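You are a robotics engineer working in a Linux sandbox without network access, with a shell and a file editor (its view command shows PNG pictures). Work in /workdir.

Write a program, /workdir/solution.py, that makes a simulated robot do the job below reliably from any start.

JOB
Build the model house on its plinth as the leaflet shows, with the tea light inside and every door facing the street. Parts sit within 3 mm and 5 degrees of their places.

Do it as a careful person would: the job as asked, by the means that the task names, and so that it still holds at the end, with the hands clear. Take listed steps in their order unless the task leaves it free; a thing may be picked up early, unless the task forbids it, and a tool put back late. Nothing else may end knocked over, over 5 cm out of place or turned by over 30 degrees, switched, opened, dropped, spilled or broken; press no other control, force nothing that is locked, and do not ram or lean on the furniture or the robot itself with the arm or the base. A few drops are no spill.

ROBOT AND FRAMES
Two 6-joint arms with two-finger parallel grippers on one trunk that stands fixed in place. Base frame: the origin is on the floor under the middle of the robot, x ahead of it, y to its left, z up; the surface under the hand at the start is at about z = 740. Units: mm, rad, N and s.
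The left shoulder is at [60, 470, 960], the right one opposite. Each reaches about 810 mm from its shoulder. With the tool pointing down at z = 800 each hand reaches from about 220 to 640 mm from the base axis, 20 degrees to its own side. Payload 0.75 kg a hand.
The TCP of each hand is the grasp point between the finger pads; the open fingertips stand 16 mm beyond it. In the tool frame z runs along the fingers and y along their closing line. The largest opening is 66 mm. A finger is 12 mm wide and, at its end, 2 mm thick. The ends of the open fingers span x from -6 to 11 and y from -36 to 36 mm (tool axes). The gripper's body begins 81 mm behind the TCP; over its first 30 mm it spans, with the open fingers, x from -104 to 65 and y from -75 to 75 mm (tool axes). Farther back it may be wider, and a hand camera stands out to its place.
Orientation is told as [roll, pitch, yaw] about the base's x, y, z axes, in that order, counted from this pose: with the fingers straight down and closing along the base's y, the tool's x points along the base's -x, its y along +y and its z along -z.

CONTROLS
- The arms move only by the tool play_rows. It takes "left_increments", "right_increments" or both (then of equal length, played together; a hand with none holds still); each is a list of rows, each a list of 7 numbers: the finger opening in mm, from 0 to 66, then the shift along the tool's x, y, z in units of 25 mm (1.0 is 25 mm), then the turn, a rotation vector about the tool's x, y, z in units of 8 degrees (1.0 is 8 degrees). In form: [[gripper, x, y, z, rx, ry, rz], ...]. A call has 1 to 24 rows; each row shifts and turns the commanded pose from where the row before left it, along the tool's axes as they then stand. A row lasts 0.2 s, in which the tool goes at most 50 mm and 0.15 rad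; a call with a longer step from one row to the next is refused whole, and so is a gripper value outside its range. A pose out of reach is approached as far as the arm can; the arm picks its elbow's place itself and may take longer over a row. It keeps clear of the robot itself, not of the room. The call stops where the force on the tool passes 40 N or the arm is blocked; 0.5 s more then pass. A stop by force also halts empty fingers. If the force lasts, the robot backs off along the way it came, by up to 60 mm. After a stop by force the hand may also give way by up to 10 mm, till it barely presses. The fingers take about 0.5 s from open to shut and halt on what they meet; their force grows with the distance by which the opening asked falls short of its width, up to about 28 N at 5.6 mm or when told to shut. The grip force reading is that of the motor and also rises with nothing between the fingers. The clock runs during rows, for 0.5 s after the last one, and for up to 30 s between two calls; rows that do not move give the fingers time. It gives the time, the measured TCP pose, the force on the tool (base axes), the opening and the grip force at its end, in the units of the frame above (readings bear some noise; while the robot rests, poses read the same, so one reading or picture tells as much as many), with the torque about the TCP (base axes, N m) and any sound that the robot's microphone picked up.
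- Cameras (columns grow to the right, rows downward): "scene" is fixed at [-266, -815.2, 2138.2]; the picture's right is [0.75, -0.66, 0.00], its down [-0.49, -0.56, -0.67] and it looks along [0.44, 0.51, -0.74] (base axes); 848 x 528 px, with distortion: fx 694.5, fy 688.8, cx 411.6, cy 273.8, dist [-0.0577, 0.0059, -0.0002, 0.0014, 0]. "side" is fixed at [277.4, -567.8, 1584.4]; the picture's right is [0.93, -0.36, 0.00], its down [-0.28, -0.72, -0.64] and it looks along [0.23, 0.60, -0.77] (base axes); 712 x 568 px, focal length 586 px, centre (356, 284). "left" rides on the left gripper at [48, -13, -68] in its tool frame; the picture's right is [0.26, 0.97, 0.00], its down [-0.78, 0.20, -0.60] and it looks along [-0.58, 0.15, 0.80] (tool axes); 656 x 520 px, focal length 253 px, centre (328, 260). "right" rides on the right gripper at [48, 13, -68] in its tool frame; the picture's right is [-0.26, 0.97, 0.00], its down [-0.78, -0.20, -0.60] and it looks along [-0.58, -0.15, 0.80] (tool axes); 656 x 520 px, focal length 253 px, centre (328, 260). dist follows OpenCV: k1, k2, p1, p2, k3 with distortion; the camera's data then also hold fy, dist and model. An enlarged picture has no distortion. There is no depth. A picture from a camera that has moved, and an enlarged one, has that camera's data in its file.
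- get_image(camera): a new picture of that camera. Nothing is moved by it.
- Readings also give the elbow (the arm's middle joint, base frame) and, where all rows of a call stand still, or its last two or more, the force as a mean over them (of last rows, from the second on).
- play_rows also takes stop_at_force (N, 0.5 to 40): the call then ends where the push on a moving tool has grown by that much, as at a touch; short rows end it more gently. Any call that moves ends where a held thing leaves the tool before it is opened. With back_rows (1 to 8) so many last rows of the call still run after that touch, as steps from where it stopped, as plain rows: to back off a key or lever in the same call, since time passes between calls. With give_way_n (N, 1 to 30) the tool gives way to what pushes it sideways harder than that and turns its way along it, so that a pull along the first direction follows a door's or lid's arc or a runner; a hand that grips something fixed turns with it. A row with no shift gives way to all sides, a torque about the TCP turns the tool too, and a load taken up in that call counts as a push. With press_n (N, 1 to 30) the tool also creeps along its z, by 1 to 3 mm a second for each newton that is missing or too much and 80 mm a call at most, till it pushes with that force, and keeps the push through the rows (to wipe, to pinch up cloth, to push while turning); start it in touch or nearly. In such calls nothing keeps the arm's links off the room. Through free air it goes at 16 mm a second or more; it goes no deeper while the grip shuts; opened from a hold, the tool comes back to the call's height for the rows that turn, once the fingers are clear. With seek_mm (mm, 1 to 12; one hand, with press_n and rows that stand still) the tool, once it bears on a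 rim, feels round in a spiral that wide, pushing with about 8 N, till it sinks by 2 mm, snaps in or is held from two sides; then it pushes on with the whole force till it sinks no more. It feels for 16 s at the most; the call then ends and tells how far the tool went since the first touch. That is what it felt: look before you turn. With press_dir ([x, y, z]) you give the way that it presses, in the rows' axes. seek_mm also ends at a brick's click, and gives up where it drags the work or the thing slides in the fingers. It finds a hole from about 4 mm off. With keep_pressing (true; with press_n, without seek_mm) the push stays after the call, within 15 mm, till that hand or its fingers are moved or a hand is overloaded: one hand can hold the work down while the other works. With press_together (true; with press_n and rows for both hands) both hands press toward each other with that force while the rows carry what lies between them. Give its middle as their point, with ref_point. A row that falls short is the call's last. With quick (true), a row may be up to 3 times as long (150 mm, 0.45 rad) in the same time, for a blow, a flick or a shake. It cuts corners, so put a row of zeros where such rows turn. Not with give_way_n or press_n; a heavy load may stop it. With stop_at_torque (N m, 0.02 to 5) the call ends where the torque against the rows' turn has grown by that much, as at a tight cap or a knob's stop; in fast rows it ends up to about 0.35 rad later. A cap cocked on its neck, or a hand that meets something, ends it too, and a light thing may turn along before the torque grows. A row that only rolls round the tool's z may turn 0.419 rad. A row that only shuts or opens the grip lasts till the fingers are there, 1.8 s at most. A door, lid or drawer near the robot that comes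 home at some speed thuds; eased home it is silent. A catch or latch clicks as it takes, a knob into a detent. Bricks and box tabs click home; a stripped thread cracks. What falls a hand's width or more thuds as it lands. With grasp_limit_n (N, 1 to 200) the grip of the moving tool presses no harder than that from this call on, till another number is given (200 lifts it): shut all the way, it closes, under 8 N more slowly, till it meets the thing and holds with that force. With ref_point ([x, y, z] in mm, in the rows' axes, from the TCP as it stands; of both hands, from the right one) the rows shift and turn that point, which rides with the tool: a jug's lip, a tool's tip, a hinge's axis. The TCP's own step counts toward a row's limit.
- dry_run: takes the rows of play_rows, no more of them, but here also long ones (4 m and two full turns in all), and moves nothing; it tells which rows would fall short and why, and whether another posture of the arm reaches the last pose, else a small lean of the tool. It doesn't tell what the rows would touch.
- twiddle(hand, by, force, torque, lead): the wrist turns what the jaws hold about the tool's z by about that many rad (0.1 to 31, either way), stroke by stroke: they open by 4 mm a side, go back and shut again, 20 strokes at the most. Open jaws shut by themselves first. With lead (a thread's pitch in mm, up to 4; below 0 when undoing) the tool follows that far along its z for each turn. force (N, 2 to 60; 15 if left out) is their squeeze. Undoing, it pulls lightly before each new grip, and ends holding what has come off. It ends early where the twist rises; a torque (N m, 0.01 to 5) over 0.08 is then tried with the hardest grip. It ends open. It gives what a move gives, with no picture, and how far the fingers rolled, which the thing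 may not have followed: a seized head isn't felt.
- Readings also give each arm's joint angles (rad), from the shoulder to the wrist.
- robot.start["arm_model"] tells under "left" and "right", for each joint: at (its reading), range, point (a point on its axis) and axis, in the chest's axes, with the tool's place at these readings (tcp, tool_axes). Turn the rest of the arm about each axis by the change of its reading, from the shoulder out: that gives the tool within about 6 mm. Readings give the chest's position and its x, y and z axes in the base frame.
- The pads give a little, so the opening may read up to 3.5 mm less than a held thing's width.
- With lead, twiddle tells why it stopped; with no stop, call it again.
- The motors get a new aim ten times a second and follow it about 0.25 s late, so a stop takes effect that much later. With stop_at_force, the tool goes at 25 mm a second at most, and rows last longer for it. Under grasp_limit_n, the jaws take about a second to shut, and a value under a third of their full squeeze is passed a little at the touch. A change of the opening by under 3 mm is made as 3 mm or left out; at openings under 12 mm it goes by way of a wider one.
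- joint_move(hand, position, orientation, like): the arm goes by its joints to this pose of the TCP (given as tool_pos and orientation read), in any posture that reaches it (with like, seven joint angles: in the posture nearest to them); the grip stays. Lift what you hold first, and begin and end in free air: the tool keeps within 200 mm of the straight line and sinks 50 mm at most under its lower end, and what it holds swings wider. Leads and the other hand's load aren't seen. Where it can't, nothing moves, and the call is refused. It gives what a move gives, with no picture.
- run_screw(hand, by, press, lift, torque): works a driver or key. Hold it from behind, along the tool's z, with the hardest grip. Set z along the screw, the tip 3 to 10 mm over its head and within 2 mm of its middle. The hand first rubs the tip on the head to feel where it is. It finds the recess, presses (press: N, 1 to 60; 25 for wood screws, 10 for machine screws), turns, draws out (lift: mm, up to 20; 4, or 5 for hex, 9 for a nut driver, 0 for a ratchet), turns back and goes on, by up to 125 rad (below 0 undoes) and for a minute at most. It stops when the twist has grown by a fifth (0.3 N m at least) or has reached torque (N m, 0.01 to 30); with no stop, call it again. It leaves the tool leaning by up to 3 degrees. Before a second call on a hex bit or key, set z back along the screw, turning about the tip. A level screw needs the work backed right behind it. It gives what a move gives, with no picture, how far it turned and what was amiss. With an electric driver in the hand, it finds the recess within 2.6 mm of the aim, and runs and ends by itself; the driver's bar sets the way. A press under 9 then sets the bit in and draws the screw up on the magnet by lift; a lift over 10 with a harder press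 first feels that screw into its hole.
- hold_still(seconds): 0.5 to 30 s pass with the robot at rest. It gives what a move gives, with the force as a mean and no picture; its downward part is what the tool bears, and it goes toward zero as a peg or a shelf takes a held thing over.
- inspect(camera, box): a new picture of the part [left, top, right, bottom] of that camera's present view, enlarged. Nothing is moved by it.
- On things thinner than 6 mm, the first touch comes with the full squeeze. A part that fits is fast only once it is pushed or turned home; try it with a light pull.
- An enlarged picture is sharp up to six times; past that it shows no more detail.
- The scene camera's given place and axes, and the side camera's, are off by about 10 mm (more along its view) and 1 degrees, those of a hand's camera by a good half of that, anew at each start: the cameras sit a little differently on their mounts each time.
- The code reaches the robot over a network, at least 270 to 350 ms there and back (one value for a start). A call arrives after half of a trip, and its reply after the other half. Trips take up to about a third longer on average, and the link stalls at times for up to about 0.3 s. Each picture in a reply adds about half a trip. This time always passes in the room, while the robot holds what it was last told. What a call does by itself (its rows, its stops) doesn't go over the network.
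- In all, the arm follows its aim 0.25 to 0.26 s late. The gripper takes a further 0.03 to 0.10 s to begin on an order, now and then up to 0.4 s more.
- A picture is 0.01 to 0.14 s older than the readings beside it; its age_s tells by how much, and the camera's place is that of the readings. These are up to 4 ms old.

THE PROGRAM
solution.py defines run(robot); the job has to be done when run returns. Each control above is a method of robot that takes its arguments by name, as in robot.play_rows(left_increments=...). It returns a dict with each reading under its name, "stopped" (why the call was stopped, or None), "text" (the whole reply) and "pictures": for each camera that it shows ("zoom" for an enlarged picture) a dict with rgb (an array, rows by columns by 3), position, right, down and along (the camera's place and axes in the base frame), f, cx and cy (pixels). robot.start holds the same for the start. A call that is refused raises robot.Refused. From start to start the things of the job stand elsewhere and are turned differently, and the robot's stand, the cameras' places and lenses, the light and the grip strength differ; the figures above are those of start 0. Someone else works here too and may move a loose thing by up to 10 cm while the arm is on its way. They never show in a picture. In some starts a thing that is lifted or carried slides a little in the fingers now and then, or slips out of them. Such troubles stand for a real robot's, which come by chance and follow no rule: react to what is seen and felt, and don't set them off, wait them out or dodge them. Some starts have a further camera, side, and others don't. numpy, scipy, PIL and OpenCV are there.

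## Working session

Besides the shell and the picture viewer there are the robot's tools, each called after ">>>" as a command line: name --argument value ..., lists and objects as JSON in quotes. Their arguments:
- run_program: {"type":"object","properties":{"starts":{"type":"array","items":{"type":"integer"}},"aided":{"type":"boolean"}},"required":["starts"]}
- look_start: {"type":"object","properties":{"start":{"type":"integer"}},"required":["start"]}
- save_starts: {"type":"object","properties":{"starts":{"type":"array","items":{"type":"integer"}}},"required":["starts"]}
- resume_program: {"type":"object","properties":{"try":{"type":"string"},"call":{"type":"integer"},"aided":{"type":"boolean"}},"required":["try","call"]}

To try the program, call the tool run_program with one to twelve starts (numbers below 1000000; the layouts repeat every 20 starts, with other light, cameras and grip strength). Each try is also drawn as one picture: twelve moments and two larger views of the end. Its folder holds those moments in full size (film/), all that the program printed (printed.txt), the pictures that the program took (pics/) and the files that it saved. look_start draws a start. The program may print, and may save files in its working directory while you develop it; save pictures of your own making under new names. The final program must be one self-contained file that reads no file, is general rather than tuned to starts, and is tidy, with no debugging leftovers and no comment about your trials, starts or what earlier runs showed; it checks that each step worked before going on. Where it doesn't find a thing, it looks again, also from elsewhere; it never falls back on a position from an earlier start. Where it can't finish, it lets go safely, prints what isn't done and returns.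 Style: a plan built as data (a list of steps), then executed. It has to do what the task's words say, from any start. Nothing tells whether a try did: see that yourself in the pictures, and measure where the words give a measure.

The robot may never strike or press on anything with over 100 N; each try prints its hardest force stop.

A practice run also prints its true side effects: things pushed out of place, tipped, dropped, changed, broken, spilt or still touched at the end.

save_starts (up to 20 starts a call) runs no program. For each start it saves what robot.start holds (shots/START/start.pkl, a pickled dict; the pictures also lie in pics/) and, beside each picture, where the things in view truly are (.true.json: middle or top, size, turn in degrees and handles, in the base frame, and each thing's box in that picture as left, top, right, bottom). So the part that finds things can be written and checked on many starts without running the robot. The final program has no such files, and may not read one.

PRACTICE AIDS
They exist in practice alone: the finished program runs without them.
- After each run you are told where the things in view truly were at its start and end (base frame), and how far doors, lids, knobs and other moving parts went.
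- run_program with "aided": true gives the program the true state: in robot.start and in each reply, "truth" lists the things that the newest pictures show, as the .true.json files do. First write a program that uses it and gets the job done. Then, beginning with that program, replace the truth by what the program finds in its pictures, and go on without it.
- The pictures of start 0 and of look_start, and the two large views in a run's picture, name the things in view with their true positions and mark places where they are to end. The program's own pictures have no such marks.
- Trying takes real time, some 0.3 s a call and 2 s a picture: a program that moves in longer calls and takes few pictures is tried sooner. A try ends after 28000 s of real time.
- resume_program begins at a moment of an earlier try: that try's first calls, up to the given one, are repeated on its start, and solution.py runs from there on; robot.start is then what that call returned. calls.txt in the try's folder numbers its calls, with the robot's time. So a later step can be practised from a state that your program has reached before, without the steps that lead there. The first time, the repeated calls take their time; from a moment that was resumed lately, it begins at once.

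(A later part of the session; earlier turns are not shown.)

```bash
cd /workdir; cat > show_truth.py <<'E'
import json,glob,sys,pickle
for s in range(20):
    T={}
    for f in sorted(glob.glob(f'shots/{s}/pics/*.true.json')):
        for t in json.load(open(f))['things']:
            T[(t['name'],tuple(t['centre']))]=t
    d=pickle.load(open(f'shots/{s}/start.pkl','rb'))
    print(s, 'side' in d['pictures'], '; '.join(f"{t['name']} {[int(v) for v in t['centre']]} y{t.get('yaw')} t{t.get('tilt')}" for t in T.values() if t.get('tilt') or (s>12 and 'board' in t['name']) or 'size' not in t))
E
python3 show_truth.py
cat > solution.py <<'E'
import numpy as np
def run(robot):
    robot.inspect(camera="side", box=[450,90,712,420])
    robot.inspect(camera="side", box=[480,130,600,250])
    robot.inspect(camera="side", box=[560,180,712,330])
    robot.inspect(camera="side", box=[460,220,600,340])
    robot.inspect(camera="side", box=[520,280,660,410])
    robot.inspect(camera="side", box=[320,260,460,370])
    robot.inspect(camera="side", box=[350,340,570,550])
    robot.inspect(camera="side", box=[270,140,420,290])
    robot.inspect(camera="right", box=[280,320,560,520])
E
```

```text
0 True orange t-shirt [559, 506, 772] yNone tNone
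1 True shop storey [667, 112, 769] y123.0 t8; flower trough [440, 373, 751] y17.0 t90; balcony floor [667, -161, 759] y-65.0 t9; checked napkin [573, -484, 764] yNone tNone
2 True pink storey [597, 363, 769] y95.0 t15; flower trough [663, 285, 762] y42.0 t20; stair hut [470, -123, 767] y-92.0 t18; orange t-shirt [559, 506, 772] yNone tNone
3 True tea light [496, 73, 762] y115.0 t27
4 True shop storey [664, 100, 768] y-50.0 t9
5 True tea light [696, 106, 755] y-93.0 t91; stair hut [442, -179, 767] y-115.0 t15
6 True tea light [441, 286, 762] y80.0 t24; shop storey [650, 109, 770] y-8.0 t10; stair hut [473, -115, 766] y-174.0 t19
7 True tea light [442, 330, 762] y-147.0 t28; stair hut [447, -144, 766] y-79.0 t14; orange t-shirt [559, 506, 772] yNone tNone
8 True 
9 True flower trough [428, 122, 751] y-107.0 t90
10 True 
11 True tea light [439, 293, 762] y151.0 t22; pink storey [671, 293, 770] y0.0 t18; flower trough [599, 356, 762] y-140.0 t19; stair hut [438, -143, 767] y49.0 t13
12 True pink storey [668, 133, 770] y-21.0 t12; flower trough [424, 123, 751] y68.0 t90
13 True storey board [544, 226, 744] y-92.0 t0; balcony board [571, -258, 752] y-93.0 t0; orange t-shirt [559, 506, 772] yNone tNone
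14 True flower trough [424, 268, 751] y61.0 t90; stair hut [486, -121, 767] y166.0 t18; storey board [557, 221, 744] y-95.0 t0; balcony board [558, -262, 752] y-90.0 t0; orange t-shirt [559, 506, 772] yNone tNone
15 True tea light [502, 77, 763] y2.0 t29; storey board [558, 218, 744] y-90.0 t0; orange t-shirt [559, 506, 772] yNone tNone
16 True tea light [442, 115, 763] y45.0 t29; shop storey [442, 213, 770] y67.0 t8; pink storey [612, 356, 770] y-88.0 t16; stair hut [446, -188, 767] y149.0 t13; storey board [558, 218, 744] y-90.0 t0; balcony board [569, -244, 752] y-84.0 t0; orange t-shirt [559, 506, 772] yNone tNone
17 True tea light [486, 77, 762] y76.0 t29; shop storey [658, 85, 768] y104.0 t9; teal storey [475, 356, 770] y-157.0 t9; pink storey [592, 356, 770] y-30.0 t9; balcony board [558, -262, 752] y-90.0 t0; storey board [558, 218, 744] y-90.0 t0
18 True tea light [442, 164, 763] y-94.0 t31; teal storey [667, 201, 771] y59.0 t10; pink storey [635, 356, 770] y-172.0 t10; stair hut [457, -118, 766] y174.0 t23; storey board [558, 218, 744] y-90.0 t0
19 True flower trough [441, 232, 761] y164.0 t15; stair hut [442, -143, 766] y36.0 t10; balcony board [566, -242, 752] y-91.0 t0; storey board [558, 218, 744] y-90.0 t0; checked napkin [572, -486, 765] yNone tNone
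```

>>> run_program --starts '[0]'

```text
start 0: the program ran to its end; ended at 4 s after 9 calls; force stops 0; side effects: none; picture: runs/002_start0/film.png
truly, at the start (base frame, mm): tea light middle [468.0, 336.0, 766.0], turned 155.0 degrees; shop storey middle [574.0, 116.0, 771.0], turned -90.0 degrees; teal storey middle [603.0, 218.0, 771.0], turned -90.0 degrees; pink storey middle [654.0, 324.0, 771.0], turned -67.0 degrees; flower trough middle [494.0, 228.0, 763.0], turned -146.0 degrees; flower trough middle [530.0, 332.0, 763.0], turned -127.0 degrees; balcony floor middle [601.0, -172.0, 760.0], turned -90.0 degrees; balcony floor middle [601.0, -262.0, 760.0], turned -90.0 degrees; roof terrace middle [513.0, -350.0, 758.0], turned -90.0 degrees; stair hut middle [467.0, -161.0, 770.0], turned 15.0 degrees; water tank middle [488.0, -262.0, 769.0], turned -90.0 degrees; street lamp middle [623.0, -347.0, 811.0], turned -90.0 degrees; storey board middle [558.0, 218.0, 744.0], turned -90.0 degrees; street plinth middle [548.0, -22.0, 757.0], turned -90.0 degrees; balcony board middle [558.0, -262.0, 752.0], turned -90.0 degrees; orange t-shirt middle [559.0, 506.0, 772.0], its own corners (two of the hem, then the upper outer ends) [[563.0, 427.0, 741.0], [555.0, 499.0, 741.0], [657.0, 555.0, 741.0], [482.0, 451.0, 741.0]], the middle of its top edge [581.0, 590.0, 745.0], 20% lying open
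truly, at the end (base frame, mm): tea light middle [468.0, 336.0, 766.0], turned 155.0 degrees; shop storey middle [574.0, 116.0, 771.0], turned -90.0 degrees; teal storey middle [603.0, 218.0, 771.0], turned -90.0 degrees; pink storey middle [654.0, 324.0, 771.0], turned -67.0 degrees; flower trough middle [494.0, 228.0, 763.0], turned -146.0 degrees; flower trough middle [530.0, 332.0, 763.0], turned -127.0 degrees; balcony floor middle [601.0, -172.0, 760.0], turned -90.0 degrees; balcony floor middle [601.0, -262.0, 760.0], turned -90.0 degrees; roof terrace middle [513.0, -350.0, 758.0], turned -90.0 degrees; stair hut middle [467.0, -161.0, 770.0], turned 15.0 degrees; water tank middle [488.0, -262.0, 769.0], turned -90.0 degrees; street lamp middle [623.0, -347.0, 811.0], turned -90.0 degrees; storey board middle [558.0, 218.0, 744.0], turned -90.0 degrees; street plinth middle [548.0, -22.0, 757.0], turned -90.0 degrees; balcony board middle [558.0, -262.0, 752.0], turned -90.0 degrees; orange t-shirt middle [559.0, 506.0, 772.0], its own corners (two of the hem, then the upper outer ends) [[563.0, 427.0, 741.0], [555.0, 499.0, 741.0], [657.0, 555.0, 741.0], [482.0, 451.0, 741.0]], the middle of its top edge [581.0, 590.0, 745.0], 20% lying open
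```

```bash
cd /workdir; ls runs/002_start0 runs/002_start0/*; cat runs/002_start0/calls.txt; python3 -c "
from PIL import Image; import glob
for f in sorted(glob.glob('runs/002_start0/pics/*.png')): print(f, Image.open(f).size)"; cat runs/002_start0/pics/002*json
```

```text
runs/002_start0/calls.txt
runs/002_start0/film.png
runs/002_start0/printed.txt
runs/002_start0/solution.py

runs/002_start0:
calls.txt
film
film.png
pics
printed.txt
solution.py

runs/002_start0/film:
00_0s.png
01_0s.png
02_0s.png
03_0s.png
04_0s.png
05_0s.png
06_4s.png
07_4s.png
08_4s.png
09_4s.png
10_4s.png
11_4s.png

runs/002_start0/pics:
000_left.json
000_left.png
000_right.json
000_right.png
000_scene.json
000_scene.png
000_side.json
000_side.png
001_zoom.json
001_zoom.png
002_zoom.json
002_zoom.png
003_zoom.json
003_zoom.png
004_zoom.json
004_zoom.png
005_zoom.json
005_zoom.png
006_zoom.json
006_zoom.png
007_zoom.json
007_zoom.png
008_zoom.json
008_zoom.png
009_zoom.json
009_zoom.png
1 0.2 s inspect
2 0.7 s inspect
3 1.2 s inspect
4 1.7 s inspect
5 2.2 s inspect
6 2.6 s inspect
7 3.1 s inspect
8 3.6 s inspect
9 4.1 s inspect
runs/002_start0/pics/000_left.png (656, 520)
runs/002_start0/pics/000_right.png (656, 520)
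runs/002_start0/pics/000_scene.png (848, 528)
runs/002_start0/pics/000_side.png (712, 568)
runs/002_start0/pics/001_zoom.png (712, 568)
runs/002_start0/pics/002_zoom.png (712, 568)
runs/002_start0/pics/003_zoom.png (712, 568)
runs/002_start0/pics/004_zoom.png (712, 568)
runs/002_start0/pics/005_zoom.png (712, 568)
runs/002_start0/pics/006_zoom.png (712, 568)
runs/002_start0/pics/007_zoom.png (712, 568)
runs/002_start0/pics/008_zoom.png (712, 568)
runs/002_start0/pics/009_zoom.png (656, 520)
{"position": [277.4, -567.8, 1584.4], "right": [0.9332, -0.3594, 0.0], "down": [-0.2763, -0.7174, -0.6396], "along": [0.2298, 0.5968, -0.7687], "f": 2775.7, "cx": -514.9, "cy": 728.9, "age_s": 0.028}
```

View /workdir/runs/002_start0/film.png

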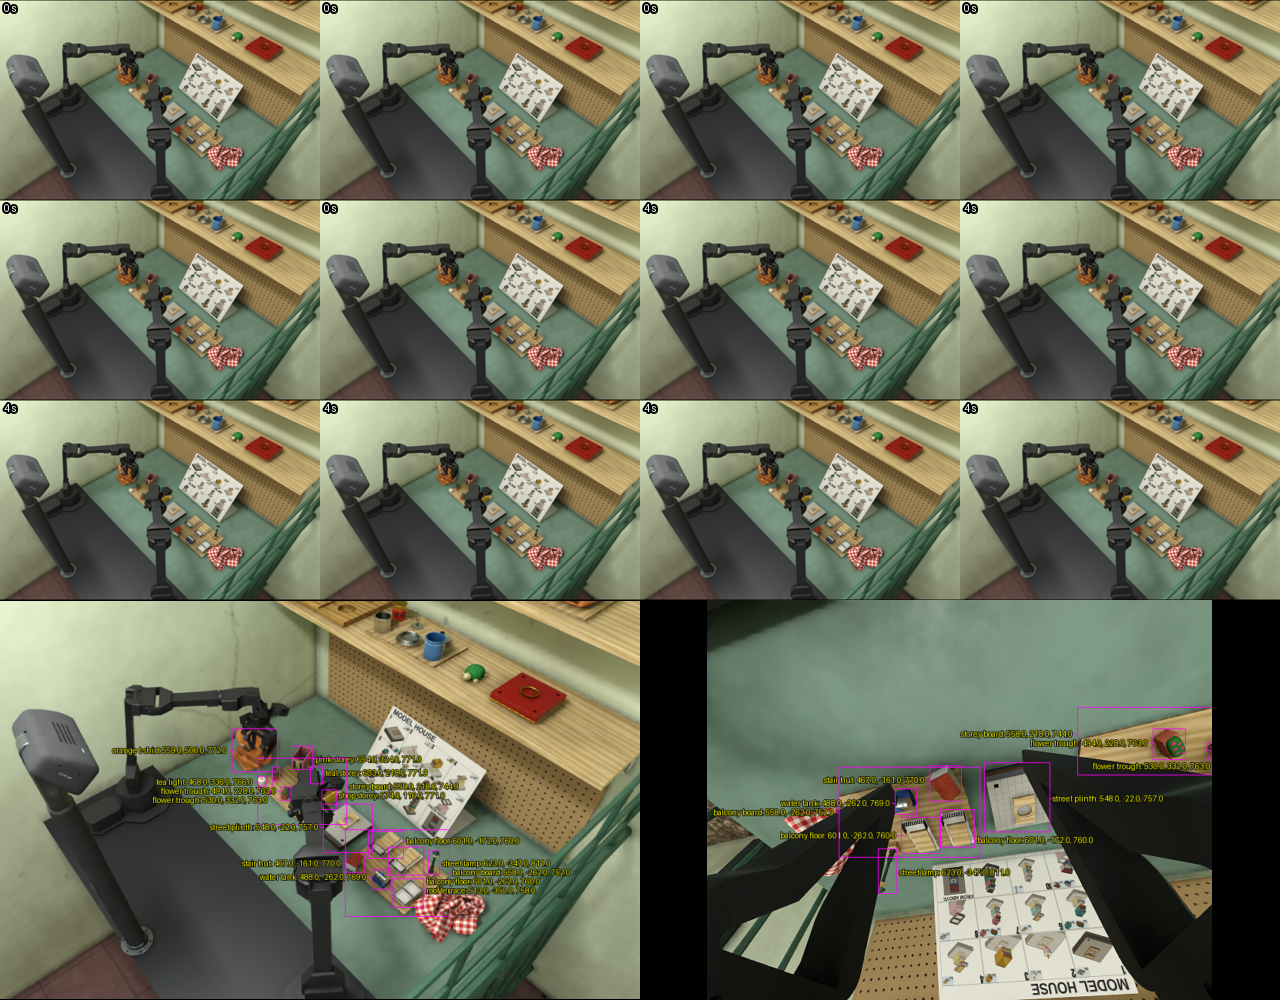

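```bash
cd /workdir; python3 -c "
from PIL import Image
im=Image.open('runs/002_start0/pics/009_zoom.png').rotate(180).resize((1312,1040),Image.LANCZOS); im.save('pics/leaf0.png')"
```

```text
(no output)
```

View /workdir/pics/leaf0.png

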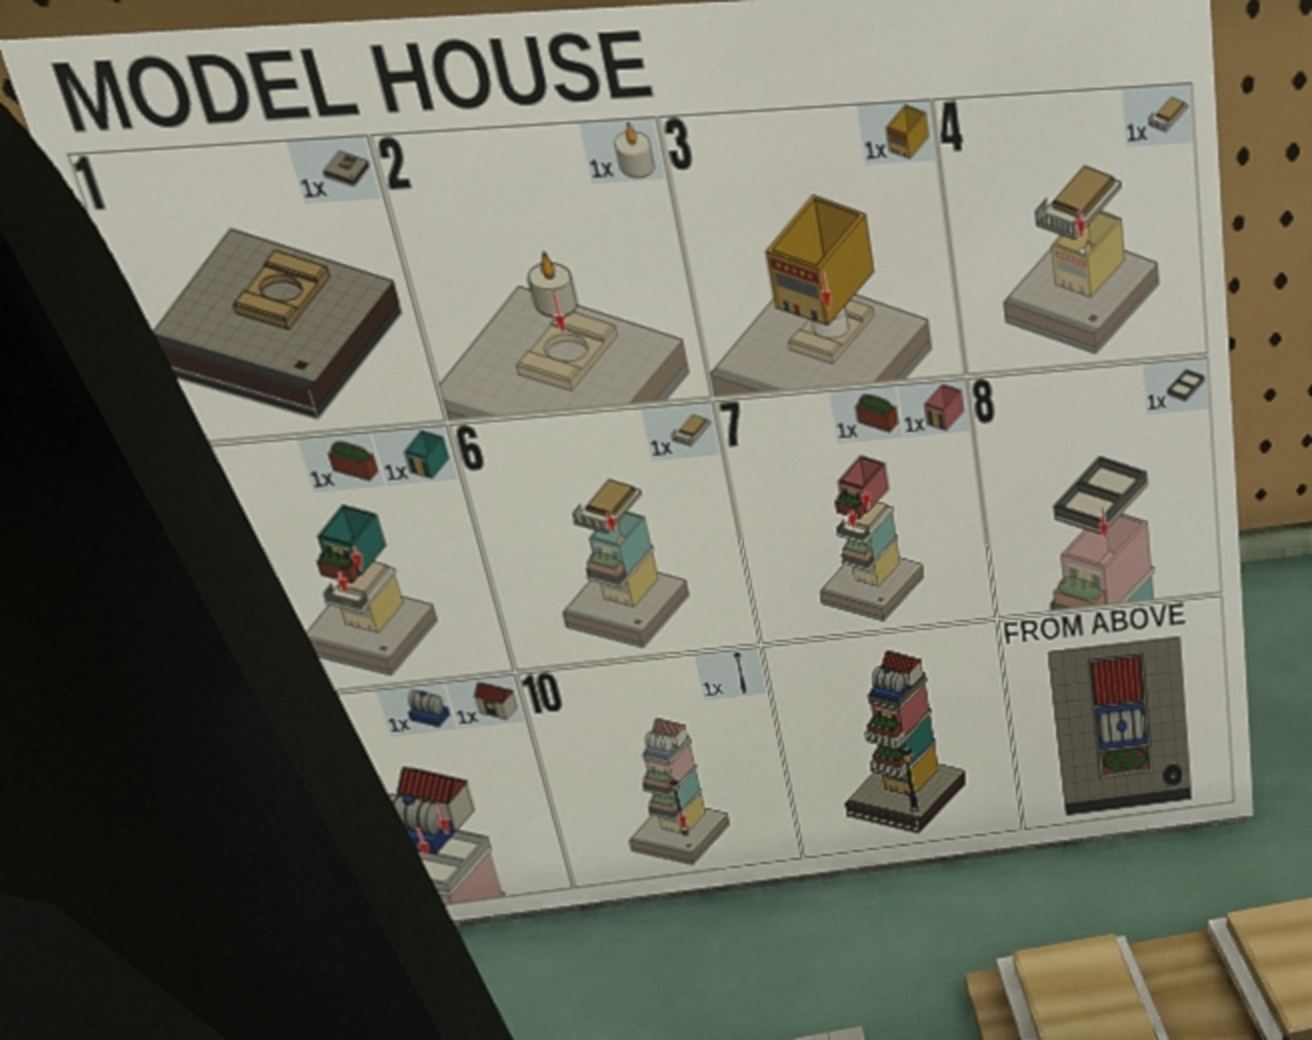

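View /workdir/runs/002_start0/pics/007_zoom.png

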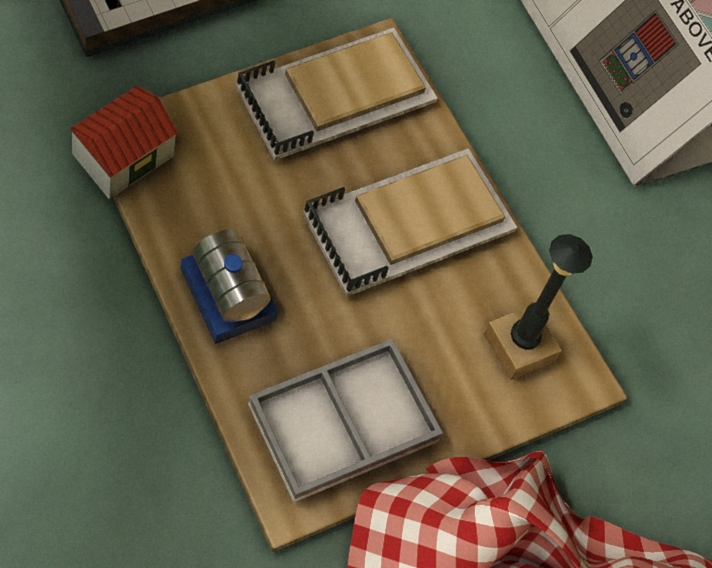

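```bash
cd /workdir; python3 -c "
from PIL import Image
W=Image.new('RGB',(5*400,4*330))
for s in range(20):
    im=Image.open(f'shots/{s}/pics/000_side.png'); 
    W.paste(im.resize((400,330),Image.LANCZOS),((s%5)*400,(s//5)*330))
W.save('pics/all_side.png')
import json
for s in range(0,20,2):
    for c in ['scene','side','left']:
        j=json.load(open(f'shots/{s}/pics/000_{c}.json')); print(s,c,Image.open(f'shots/{s}/pics/000_{c}.png').size,j['position'],j['f'],j.get('dist'),end=' | ')
    print()
"
```

```text
0 scene (848, 528) [-266.0, -815.2, 2138.2] 694.5 [-0.0577, 0.0059, -0.0002, 0.0014, 0] | 0 side (712, 568) [277.4, -567.8, 1584.4] 586.4 None | 0 left (656, 520) [365.8, 221.0, 1083.6] 253.4 None | 
2 scene (848, 528) [230.8, -663.5, 1420.9] 632.4 [-0.0577, 0.0059, -0.0002, 0.0014, 0] | 2 side (712, 568) [82.2, -1067.3, 2072.3] 780.3 None | 2 left (656, 520) [403.6, 252.2, 1050.9] 253.4 None | 
4 scene (848, 528) [610.6, -850.7, 1771.9] 694.5 [-0.0577, 0.0059, -0.0002, 0.0014, 0] | 4 side (712, 568) [-124.5, -848.6, 2141.9] 780.3 None | 4 left (656, 520) [270.9, 143.6, 1104.6] 253.4 None | 
6 scene (848, 528) [138.1, -657.8, 1373.4] 597.5 [-0.0577, 0.0059, -0.0002, 0.0014, 0] | 6 side (712, 568) [-576.4, -904.9, 1759.0] 780.3 None | 6 left (656, 520) [264.3, 154.9, 1121.0] 253.4 None | 
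8 scene (848, 528) [585.2, -702.4, 1382.7] 537.0 [-0.0577, 0.0059, -0.0002, 0.0014, 0] | 8 side (712, 568) [244.4, -165.7, 1715.8] 668.0 None | 8 left (656, 520) [255.8, 172.2, 1145.4] 253.4 None | 
10 scene (848, 528) [299.7, -651.6, 1453.9] 532.4 [-0.0577, 0.0059, -0.0002, 0.0014, 0] | 10 side (712, 568) [315.6, 133.4, 1770.0] 721.0 None | 10 left (656, 520) [272.2, 137.6, 1081.5] 253.4 None | 
12 scene (848, 528) [276.9, 451.7, 1618.7] 607.3 [-0.0577, 0.0059, -0.0002, 0.0014, 0] | 12 side (712, 568) [132.9, -355.5, 1618.9] 658.0 None | 12 left (656, 520) [279.6, 121.2, 1068.5] 253.4 None | 
14 scene (848, 528) [382.1, -756.7, 1867.7] 673.0 [-0.0577, 0.0059, -0.0002, 0.0014, 0] | 14 side (712, 568) [-329.6, -597.0, 2176.7] 780.3 None | 14 left (656, 520) [310.3, 204.0, 1068.1] 253.4 None | 
16 scene (848, 528) [535.6, -728.3, 1362.0] 533.2 [-0.0577, 0.0059, -0.0002, 0.0014, 0] | 16 side (712, 568) [-86.1, -641.3, 1772.0] 780.3 None | 16 left (656, 520) [335.4, 154.9, 1025.7] 253.4 None | 
18 scene (848, 528) [218.5, -610.5, 1456.1] 571.7 [-0.0577, 0.0059, -0.0002, 0.0014, 0] | 18 side (712, 568) [-6.4, -1160.3, 1913.9] 780.3 None | 18 left (656, 520) [263.6, 157.5, 1148.3] 253.4 None | 
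```

View /workdir/pics/all_side.png

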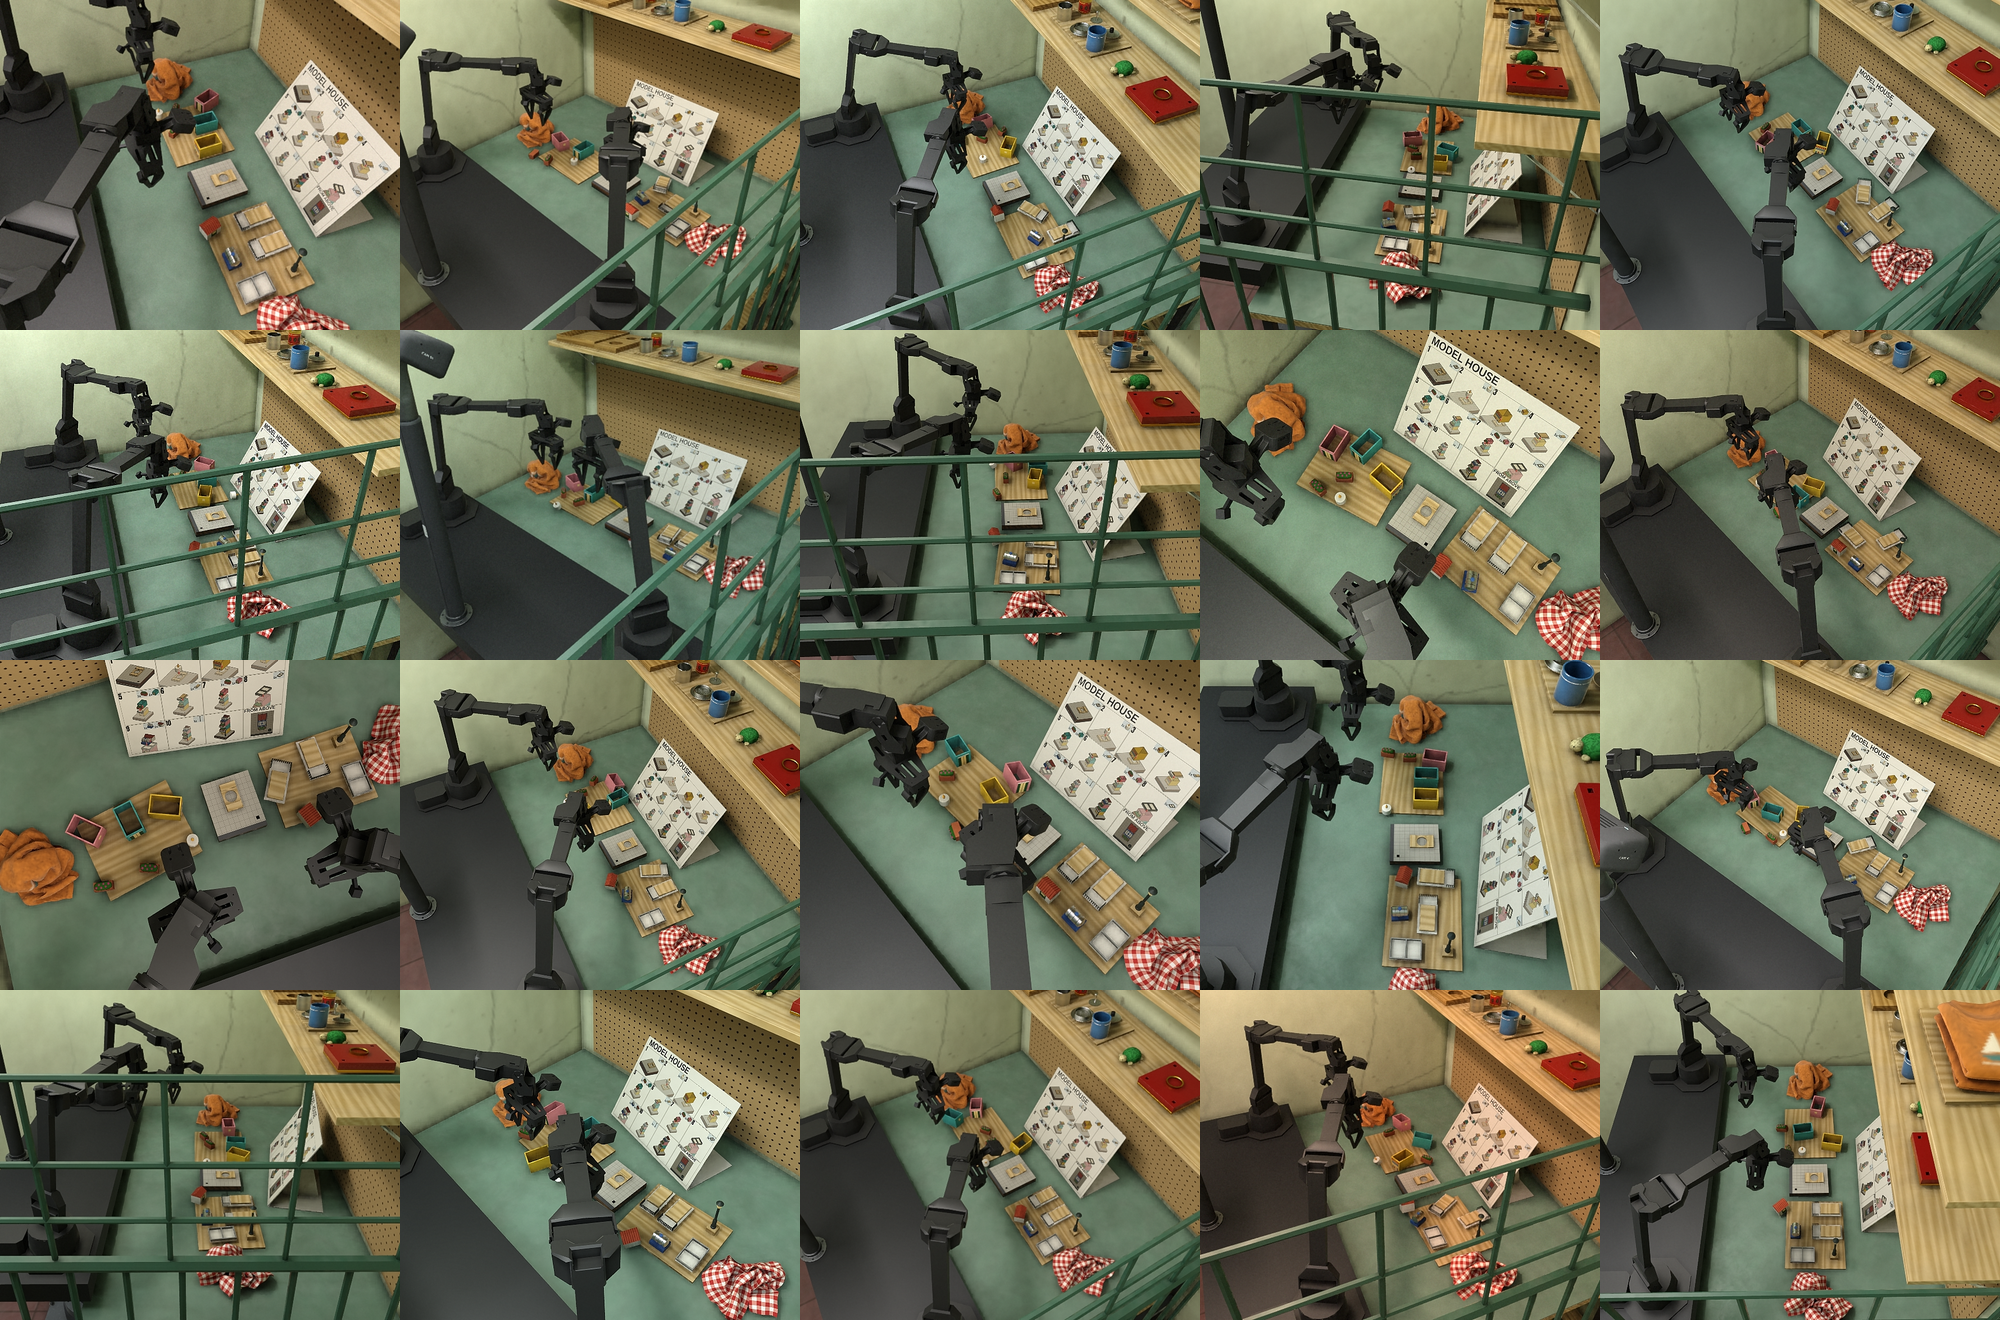

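```bash
mkdir -p /workdir/dev; cd /workdir; cat > dev/explib.py <<'E'
import numpy as np, pickle, json
from scipy.spatial.transform import Rotation as Rot
R0=np.diag([-1.,1,-1])
def Rof(o): return Rot.from_euler('xyz',o).as_matrix()@R0
def Rd(r,p,y): return Rof(np.radians([r,p,y]))
LOG=[]
class Arm:
    def __init__(s,robot,hand):
        s.r=robot; s.h=hand; s.read(robot.start); s.cp=s.p.copy(); s.cR=s.R.copy(); s.g=66
    def read(s,d):
        s.p=np.array(d[s.h+'_tool_pos']); s.R=Rof(d[s.h+'_orientation']); s.d=d
    def rows(s,p,R,step=40,n=None):
        rv=Rot.from_matrix(s.cR.T@R).as_rotvec()
        n=n or int(max(1,np.ceil(np.linalg.norm(p-s.cp)/step),np.ceil(np.linalg.norm(rv)/0.13)))
        out=[]; Rc=s.cR
        for i in range(n):
            out.append([s.g,*(Rc.T@(p-s.cp)/n/25),*(rv/n/np.radians(8))])
            Rc=Rc@Rot.from_rotvec(rv/n).as_matrix()
        return out
    def go(s,p,R=None,step=40,still=0,tag='',n=None,**kw):
        p=np.array(p,float); R=s.cR if R is None else R
        rows=s.rows(p,R,step,n)+[[s.g,0,0,0,0,0,0]]*still
        for i in range(0,len(rows),24):
            d=s.r.play_rows(**{s.h+'_increments':[[float(v) for v in r] for r in rows[i:i+24]]},**kw)
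        s.cp=p; s.cR=R; s.read(d)
        e=np.degrees(Rot.from_matrix(s.R@R.T).as_rotvec())
        print(s.h,tag,'cmd',p.round(1),'err',(s.p-p).round(1),e.round(2),'F',d[s.h+'_contact_force'],'t',d['clock'],d['stopped'] or '',list(d['pictures']))
        LOG.append(dict(h=s.h,cp=p,cR=R,tag=tag,d={k:v for k,v in d.items() if k!='pictures'}))
        return d
def save():
    pickle.dump(LOG,open('log.pkl','wb'))
E
cat > dev/e1.py <<'E'
def run(robot):
    L=Arm(robot,'left'); R=Arm(robot,'right')
    d=R.go([450,-200,950],Rd(0,0,0))
    print(d['text'])
    print(robot.dry_run(right_increments=[[66,0,0,0,0,0,0]])['text'])
    R.go(R.cp); R.go(R.cp,still=4)
    for i in range(6): R.go(R.cp+[1,0,0],tag='x+1')
    for i in range(6): R.go(R.cp+[-1,0,0],tag='x-1')
    for i in range(5): R.go(R.cp+[0,2,0],tag='y+2')
    for i in range(5): R.go(R.cp+[0,-2,0],tag='y-2')
    for i in range(5): R.go(R.cp+[0,0,-2],tag='z-2')
    for i in range(5): R.go(R.cp+[0,0,2],tag='z+2')
    d=robot.get_image(camera='right'); print(d['text']); print(d.keys())
    R.go([530,-22,900],Rd(0,0,0)); robot.get_image(camera='right')
    R.go([530,-22,850],Rd(0,0,0)); robot.get_image(camera='right'); robot.inspect(camera='right',box=[180,100,480,340])
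    save()
E
cat dev/explib.py dev/e1.py > solution.py
```

```text
(no output)
```

>>> run_program --starts '[0]'

```text
start 0: the program ran to its end; ended at 42 s after 42 calls; force stops 0; side effects: none; picture: runs/003_start0/film.png
truly, at the start (base frame, mm): tea light middle [468.0, 336.0, 766.0], turned 155.0 degrees; shop storey middle [574.0, 116.0, 771.0], turned -90.0 degrees; teal storey middle [603.0, 218.0, 771.0], turned -90.0 degrees; pink storey middle [654.0, 324.0, 771.0], turned -67.0 degrees; flower trough middle [494.0, 228.0, 763.0], turned -146.0 degrees; flower trough middle [530.0, 332.0, 763.0], turned -127.0 degrees; balcony floor middle [601.0, -172.0, 760.0], turned -90.0 degrees; balcony floor middle [601.0, -262.0, 760.0], turned -90.0 degrees; roof terrace middle [513.0, -350.0, 758.0], turned -90.0 degrees; stair hut middle [467.0, -161.0, 770.0], turned 15.0 degrees; water tank middle [488.0, -262.0, 769.0], turned -90.0 degrees; street lamp middle [623.0, -347.0, 811.0], turned -90.0 degrees; storey board middle [558.0, 218.0, 744.0], turned -90.0 degrees; street plinth middle [548.0, -22.0, 757.0], turned -90.0 degrees; balcony board middle [558.0, -262.0, 752.0], turned -90.0 degrees; orange t-shirt middle [559.0, 506.0, 772.0], its own corners (two of the hem, then the upper outer ends) [[563.0, 427.0, 741.0], [555.0, 499.0, 741.0], [657.0, 555.0, 741.0], [482.0, 451.0, 741.0]], the middle of its top edge [581.0, 590.0, 745.0], 20% lying open
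truly, at the end (base frame, mm): tea light middle [468.0, 336.0, 766.0], turned 155.0 degrees; shop storey middle [574.0, 116.0, 771.0], turned -90.0 degrees; teal storey middle [603.0, 218.0, 771.0], turned -90.0 degrees; pink storey middle [654.0, 324.0, 771.0], turned -67.0 degrees; flower trough middle [494.0, 228.0, 763.0], turned -146.0 degrees; flower trough middle [530.0, 332.0, 763.0], turned -127.0 degrees; balcony floor middle [601.0, -172.0, 760.0], turned -90.0 degrees; balcony floor middle [601.0, -262.0, 760.0], turned -90.0 degrees; roof terrace middle [513.0, -350.0, 758.0], turned -90.0 degrees; stair hut middle [467.0, -161.0, 770.0], turned 15.0 degrees; water tank middle [488.0, -262.0, 769.0], turned -90.0 degrees; street lamp middle [623.0, -347.0, 811.0], turned -90.0 degrees; street plinth middle [548.0, -22.0, 757.0], turned -90.0 degrees; balcony board middle [558.0, -262.0, 752.0], turned -90.0 degrees; storey board middle [558.0, 218.0, 744.0], turned -90.0 degrees; model house leaflet middle [847.0, -82.0, 873.0], turned -93.0 degrees
] F [7.7, 5.0, 2.6] t 15.9  []
right x-1 cmd [ 450. -200.  950.] err [ 1.8 -0.2 -3. ] [ 0.06  0.4  -0.17] F [8.8, 6.0, 1.5] t 17.0  []
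right y+2 cmd [ 450. -198.  950.] err [ 1.8 -2.2 -3. ] [ 0.06  0.4  -0.17] F [4.9, 2.4, -1.1] t 18.0  []
right y+2 cmd [ 450. -196.  950.] err [ 0.5 -3.3 -2.9] [ 0.11  0.46 -0.  ] F [-3.5, -4.1, -2.9] t 19.1  []
right y+2 cmd [ 450. -194.  950.] err [-0.7 -3.8 -2.4] [ 0.11  0.46 -0.  ] F [-6.7, -5.6, -2.2] t 20.1  []
right y+2 cmd [ 450. -192.  950.] err [-1.1 -3.1 -1.4] [ 0.23  0.4  -0.  ] F [-7.3, -6.7, -3.1] t 21.1  []
right y+2 cmd [ 450. -190.  950.] err [-0.6 -3.3  1.7] [ 0.29  0.23 -0.  ] F [-9.8, -6.8, -2.1] t 22.1  []
right y-2 cmd [ 450. -192.  950.] err [-0.4 -1.   1.7] [ 0.29  0.23 -0.  ] F [-2.9, -2.4, -0.2] t 23.1  []
right y-2 cmd [ 450. -194.  950.] err [-0.2  1.2  1.4] [ 0.4   0.11 -0.  ] F [4.2, 2.7, 2.0] t 24.1  []
right y-2 cmd [ 450. -196.  950.] err [-0.6  2.8  0. ] [ 0.29  0.17 -0.  ] F [6.6, 5.8, 1.7] t 25.1  []
right y-2 cmd [ 450. -198.  950.] err [-0.1  3.5 -0.9] [ 0.29  0.17 -0.12] F [6.5, 5.2, 1.8] t 26.2  []
right y-2 cmd [ 450. -200.  950.] err [ 0.2  2.9 -2.7] [ 0.23  0.4  -0.23] F [8.3, 6.0, 1.8] t 27.2  []
right z-2 cmd [ 450. -200.  948.] err [ 0.2  2.2 -2.5] [ 0.23  0.4  -0.23] F [8.8, 6.8, 0.9] t 28.2  []
right z-2 cmd [ 450. -200.  946.] err [-0.2  2.1 -2.2] [ 0.23  0.29 -0.17] F [8.0, 6.8, 1.5] t 29.2  []
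right z-2 cmd [ 450. -200.  944.] err [ 0.2  2.3 -0.5] [ 0.34  0.23 -0.17] F [4.3, 3.3, 0.8] t 30.3  []
right z-2 cmd [ 450. -200.  942.] err [0.3 2.5 0.4] [ 0.4   0.11 -0.23] F [6.8, 5.5, 2.2] t 31.3  []
right z-2 cmd [ 450. -200.  940.] err [0.4 2.4 1. ] [ 0.4  -0.   -0.23] F [5.3, 4.9, 2.2] t 32.3  []
right z+2 cmd [ 450. -200.  942.] err [ 0.4  2.3 -1.1] [ 0.4   0.11 -0.23] F [3.4, 3.5, 1.1] t 33.4  []
right z+2 cmd [ 450. -200.  944.] err [-0.7  1.4 -2.9] [ 0.17  0.4  -0.17] F [3.6, 3.2, -1.2] t 34.4  []
right z+2 cmd [ 450. -200.  946.] err [-1.7  0.9 -5. ] [ 0.    0.57 -0.23] F [-0.2, 0.9, -3.3] t 35.4  []
right z+2 cmd [ 450. -200.  948.] err [-2.7  0.2 -6.6] [-0.17  0.92 -0.17] F [-2.4, -1.5, -4.8] t 36.4  []
right z+2 cmd [ 450. -200.  950.] err [-2.7 -0.1 -7.2] [-0.17  1.03 -0.17] F [-2.7, -2.0, -4.4] t 37.4  []
taken
dict_keys(['stopped', 'text', 'taken', 'pictures'])
right  cmd [530. -22. 900.] err [-32.3 -65.5  17.1] [-0.23  0.69  0.23] F [-11.0, -10.3, -0.5] t 39.5  []
right  cmd [530. -22. 850.] err [-29.1 -62.7  23. ] [ 0.57 -0.23  0.  ] F [0.4, -0.5, 1.9] t 41.2  []
```

```bash
cd /workdir; head -42 runs/003_start0/printed.txt | cut -c1-200; ls runs/003_start0 runs/003_start0/pics; python3 -c "
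import pickle
L=pickle.load(open('runs/003_start0/log.pkl','rb'))
print(L[-2]['d']['text']); print(L[-1]['d']['text'])"
```

```text
right  cmd [ 450. -200.  950.] err [ 1.8 -0.1  4.5] [ 0.51 -0.23 -0.51] F [-3.1, -1.2, 1.0] t 1.5  []
clock: 1.5
left_tool_pos: [412.6, 234.1, 1015.2]
left_orientation: [0.01, 0.018, -0.004]
left_contact_force: [3.4, -2.5, 1.3]
left_moment: [0.13, 0.04, 0.04]
left_opening: 66.0
left_gripper_force: 0.0
left_joint angles: [0.59, 0.241, 0.0, 1.405, 0.002, 1.518, 0.585]
left_elbow: [167.0, 398.1, 1236.8]
right_tool_pos: [451.8, -200.1, 954.5]
right_orientation: [0.009, -0.004, -0.009]
right_contact_force: [-3.1, -1.2, 1.0]
right_moment: [-0.09, 0.04, -0.12]
right_opening: 66.0
right_gripper_force: 0.1
right_joint angles: [0.6, 0.429, 0.0, 1.323, 0.005, 1.382, 0.607]
right_elbow: [207.8, -369.1, 1208.2]
right joints allow a turn about the tool's z of: [2.443, -3.665]
chest position: [-0.0, -0.1, 960.1]
chest axes: [[1.0, 0.0, 0.0], [0.0, 1.0, 0.0], [0.0, 0.0, 1.0]]
every row is in reach
right  cmd [ 450. -200.  950.] err [ 1.8 -0.1  3.9] [ 0.51 -0.23 -0.4 ] F [-2.2, -1.0, 0.6] t 2.9  []
right  cmd [ 450. -200.  950.] err [1.7 0.  3.7] [ 0.51 -0.23 -0.4 ] F [-2.2, -1.6, 2.0] t 4.7  []
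right x+1 cmd [ 451. -200.  950.] err [0.7 0.  3.6] [ 0.51 -0.23 -0.4 ] F [-2.0, -1.8, 1.3] t 5.7  []
right x+1 cmd [ 452. -200.  950.] err [-0.4  0.2  2.8] [ 0.52 -0.12 -0.29] F [-4.4, -1.0, 1.8] t 6.7  []
right x+1 cmd [ 453. -200.  950.] err [-1.4  0.   1. ] [ 0.34  0.06 -0.29] F [-9.1, -4.7, -1.9] t 7.7  []
right x+1 cmd [ 454. -200.  950.] err [-2.   0.2  0.8] [ 0.34  0.17 -0.17] F [-10.4, -6.6, -1.6] t 8.8  []
right x+1 cmd [ 455. -200.  950.] err [-2.6  0.6  0.8] [ 0.34  0.17 -0.17] F [-10.4, -6.2, -1.8] t 9.8  []
right x+1 cmd [ 456. -200.  950.] err [-2.8  0.9  1. ] [ 0.34  0.17 -0.17] F [-10.8, -6.5, -2.3] t 10.8  []
right x-1 cmd [ 455. -200.  950.] err [-1.9  0.8  1. ] [ 0.34  0.17 -0.17] F [-8.3, -5.3, -1.7] t 11.8  []
right x-1 cmd [ 454. -200.  950.] err [-0.4  1.   1.1] [ 0.4   0.11 -0.17] F [0.6, 1.0, 0.7] t 12.8  []
right x-1 cmd [ 453. -200.  950.] err [0.6 1.4 0.9] [ 0.4  -0.   -0.17] F [4.0, 2.8, 2.2] t 13.8  []
right x-1 cmd [ 452. -200.  950.] err [1.6 1.3 0.8] [ 0.4   0.11 -0.17] F [4.1, 2.4, 2.6] t 14.8  []
right x-1 cmd [ 451. -200.  950.] err [ 2.2  0.8 -0.4] [ 0.4   0.11 -0.17] F [7.7, 5.0, 2.6] t 15.9  []
right x-1 cmd [ 450. -200.  950.] err [ 1.8 -0.2 -3. ] [ 0.06  0.4  -0.17] F [8.8, 6.0, 1.5] t 17.0  []
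right y+2 cmd [ 450. -198.  950.] err [ 1.8 -2.2 -3. ] [ 0.06  0.4  -0.17] F [4.9, 2.4, -1.1] t 18.0  []
right y+2 cmd [ 450. -196.  950.] err [ 0.5 -3.3 -2.9] [ 0.11  0.46 -0.  ] F [-3.5, -4.1, -2.9] t 19.1  []
right y+2 cmd [ 450. -194.  950.] err [-0.7 -3.8 -2.4] [ 0.11  0.46 -0.  ] F [-6.7, -5.6, -2.2] t 20.1  []
right y+2 cmd [ 450. -192.  950.] err [-1.1 -3.1 -1.4] [ 0.23  0.4  -0.  ] F [-7.3, -6.7, -3.1] t 21.1  []
right y+2 cmd [ 450. -190.  950.] err [-0.6 -3.3  1.7] [ 0.29  0.23 -0.  ] F [-9.8, -6.8, -2.1] t 22.1  []
right y-2 cmd [ 450. -192.  950.] err [-0.4 -1.   1.7] [ 0.29  0.23 -0.  ] F [-2.9, -2.4, -0.2] t 23.1  []
runs/003_start0:
calls.txt
film
film.png
log.pkl
pics
printed.txt
solution.py

runs/003_start0/pics:
000_left.json
000_left.png
000_right.json
000_right.png
000_scene.json
000_scene.png
000_side.json
000_side.png
044_right.json
044_right.png
046_right.json
046_right.png
048_right.json
048_right.png
050_zoom.json
050_zoom.png
clock: 39.5
left_tool_pos: [412.5, 234.3, 1015.3]
left_orientation: [0.009, 0.017, -0.004]
left_contact_force: [-0.8, 0.6, -0.2]
left_moment: [0.02, 0.01, 0.02]
left_opening: 66.0
left_gripper_force: 0.1
left_joint angles: [0.588, 0.239, 0.0, 1.407, 0.002, 1.517, 0.583]
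left_elbow: [166.9, 398.9, 1237.0]
right_tool_pos: [497.7, -87.5, 917.1]
right_orientation: [-0.004, 0.012, 0.004]
right_contact_force: [-11.0, -10.3, -0.5]
right_moment: [0.04, 0.08, 0.12]
right_opening: 66.0
right_gripper_force: 0.0
right_joint angles: [0.716, 1.04, 0.0, 0.342, 0.007, 1.772, 0.714]
right_elbow: [278.0, -280.2, 1060.1]
right hand out of reach, approached as far as the arm can: row 4 (row 4: the arm is stretched; short by 5.0 mm and 0.0 rad)
right joints allow a turn about the tool's z of: [2.269, -3.665]
chest position: [-0.0, -0.1, 960.1]
chest axes: [[1.0, 0.0, 0.0], [0.0, 1.0, 0.0], [0.0, 0.0, 1.0]]
clock: 41.2
left_tool_pos: [412.5, 234.3, 1015.3]
left_orientation: [0.009, 0.017, -0.004]
left_contact_force: [-0.1, 0.1, 0.0]
left_moment: [0.04, 0.02, 0.03]
left_opening: 66.0
left_gripper_force: 0.0
left_joint angles: [0.588, 0.239, 0.0, 1.407, 0.002, 1.517, 0.583]
left_elbow: [166.9, 398.9, 1237.0]
right_tool_pos: [500.9, -84.7, 873.0]
right_orientation: [0.01, -0.004, 0.0]
right_contact_force: [0.4, -0.5, 1.9]
right_moment: [0.09, 0.0, 0.1]
right_opening: 66.0
right_gripper_force: 0.1
right_joint angles: [0.716, 0.991, 0.0, 0.586, 0.007, 1.555, 0.716]
right_elbow: [274.0, -283.9, 1074.8]
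right joints allow a turn about the tool's z of: [2.269, -3.665]
chest position: [-0.0, -0.1, 960.1]
chest axes: [[1.0, 0.0, 0.0], [0.0, 1.0, 0.0], [0.0, 0.0, 1.0]]
```

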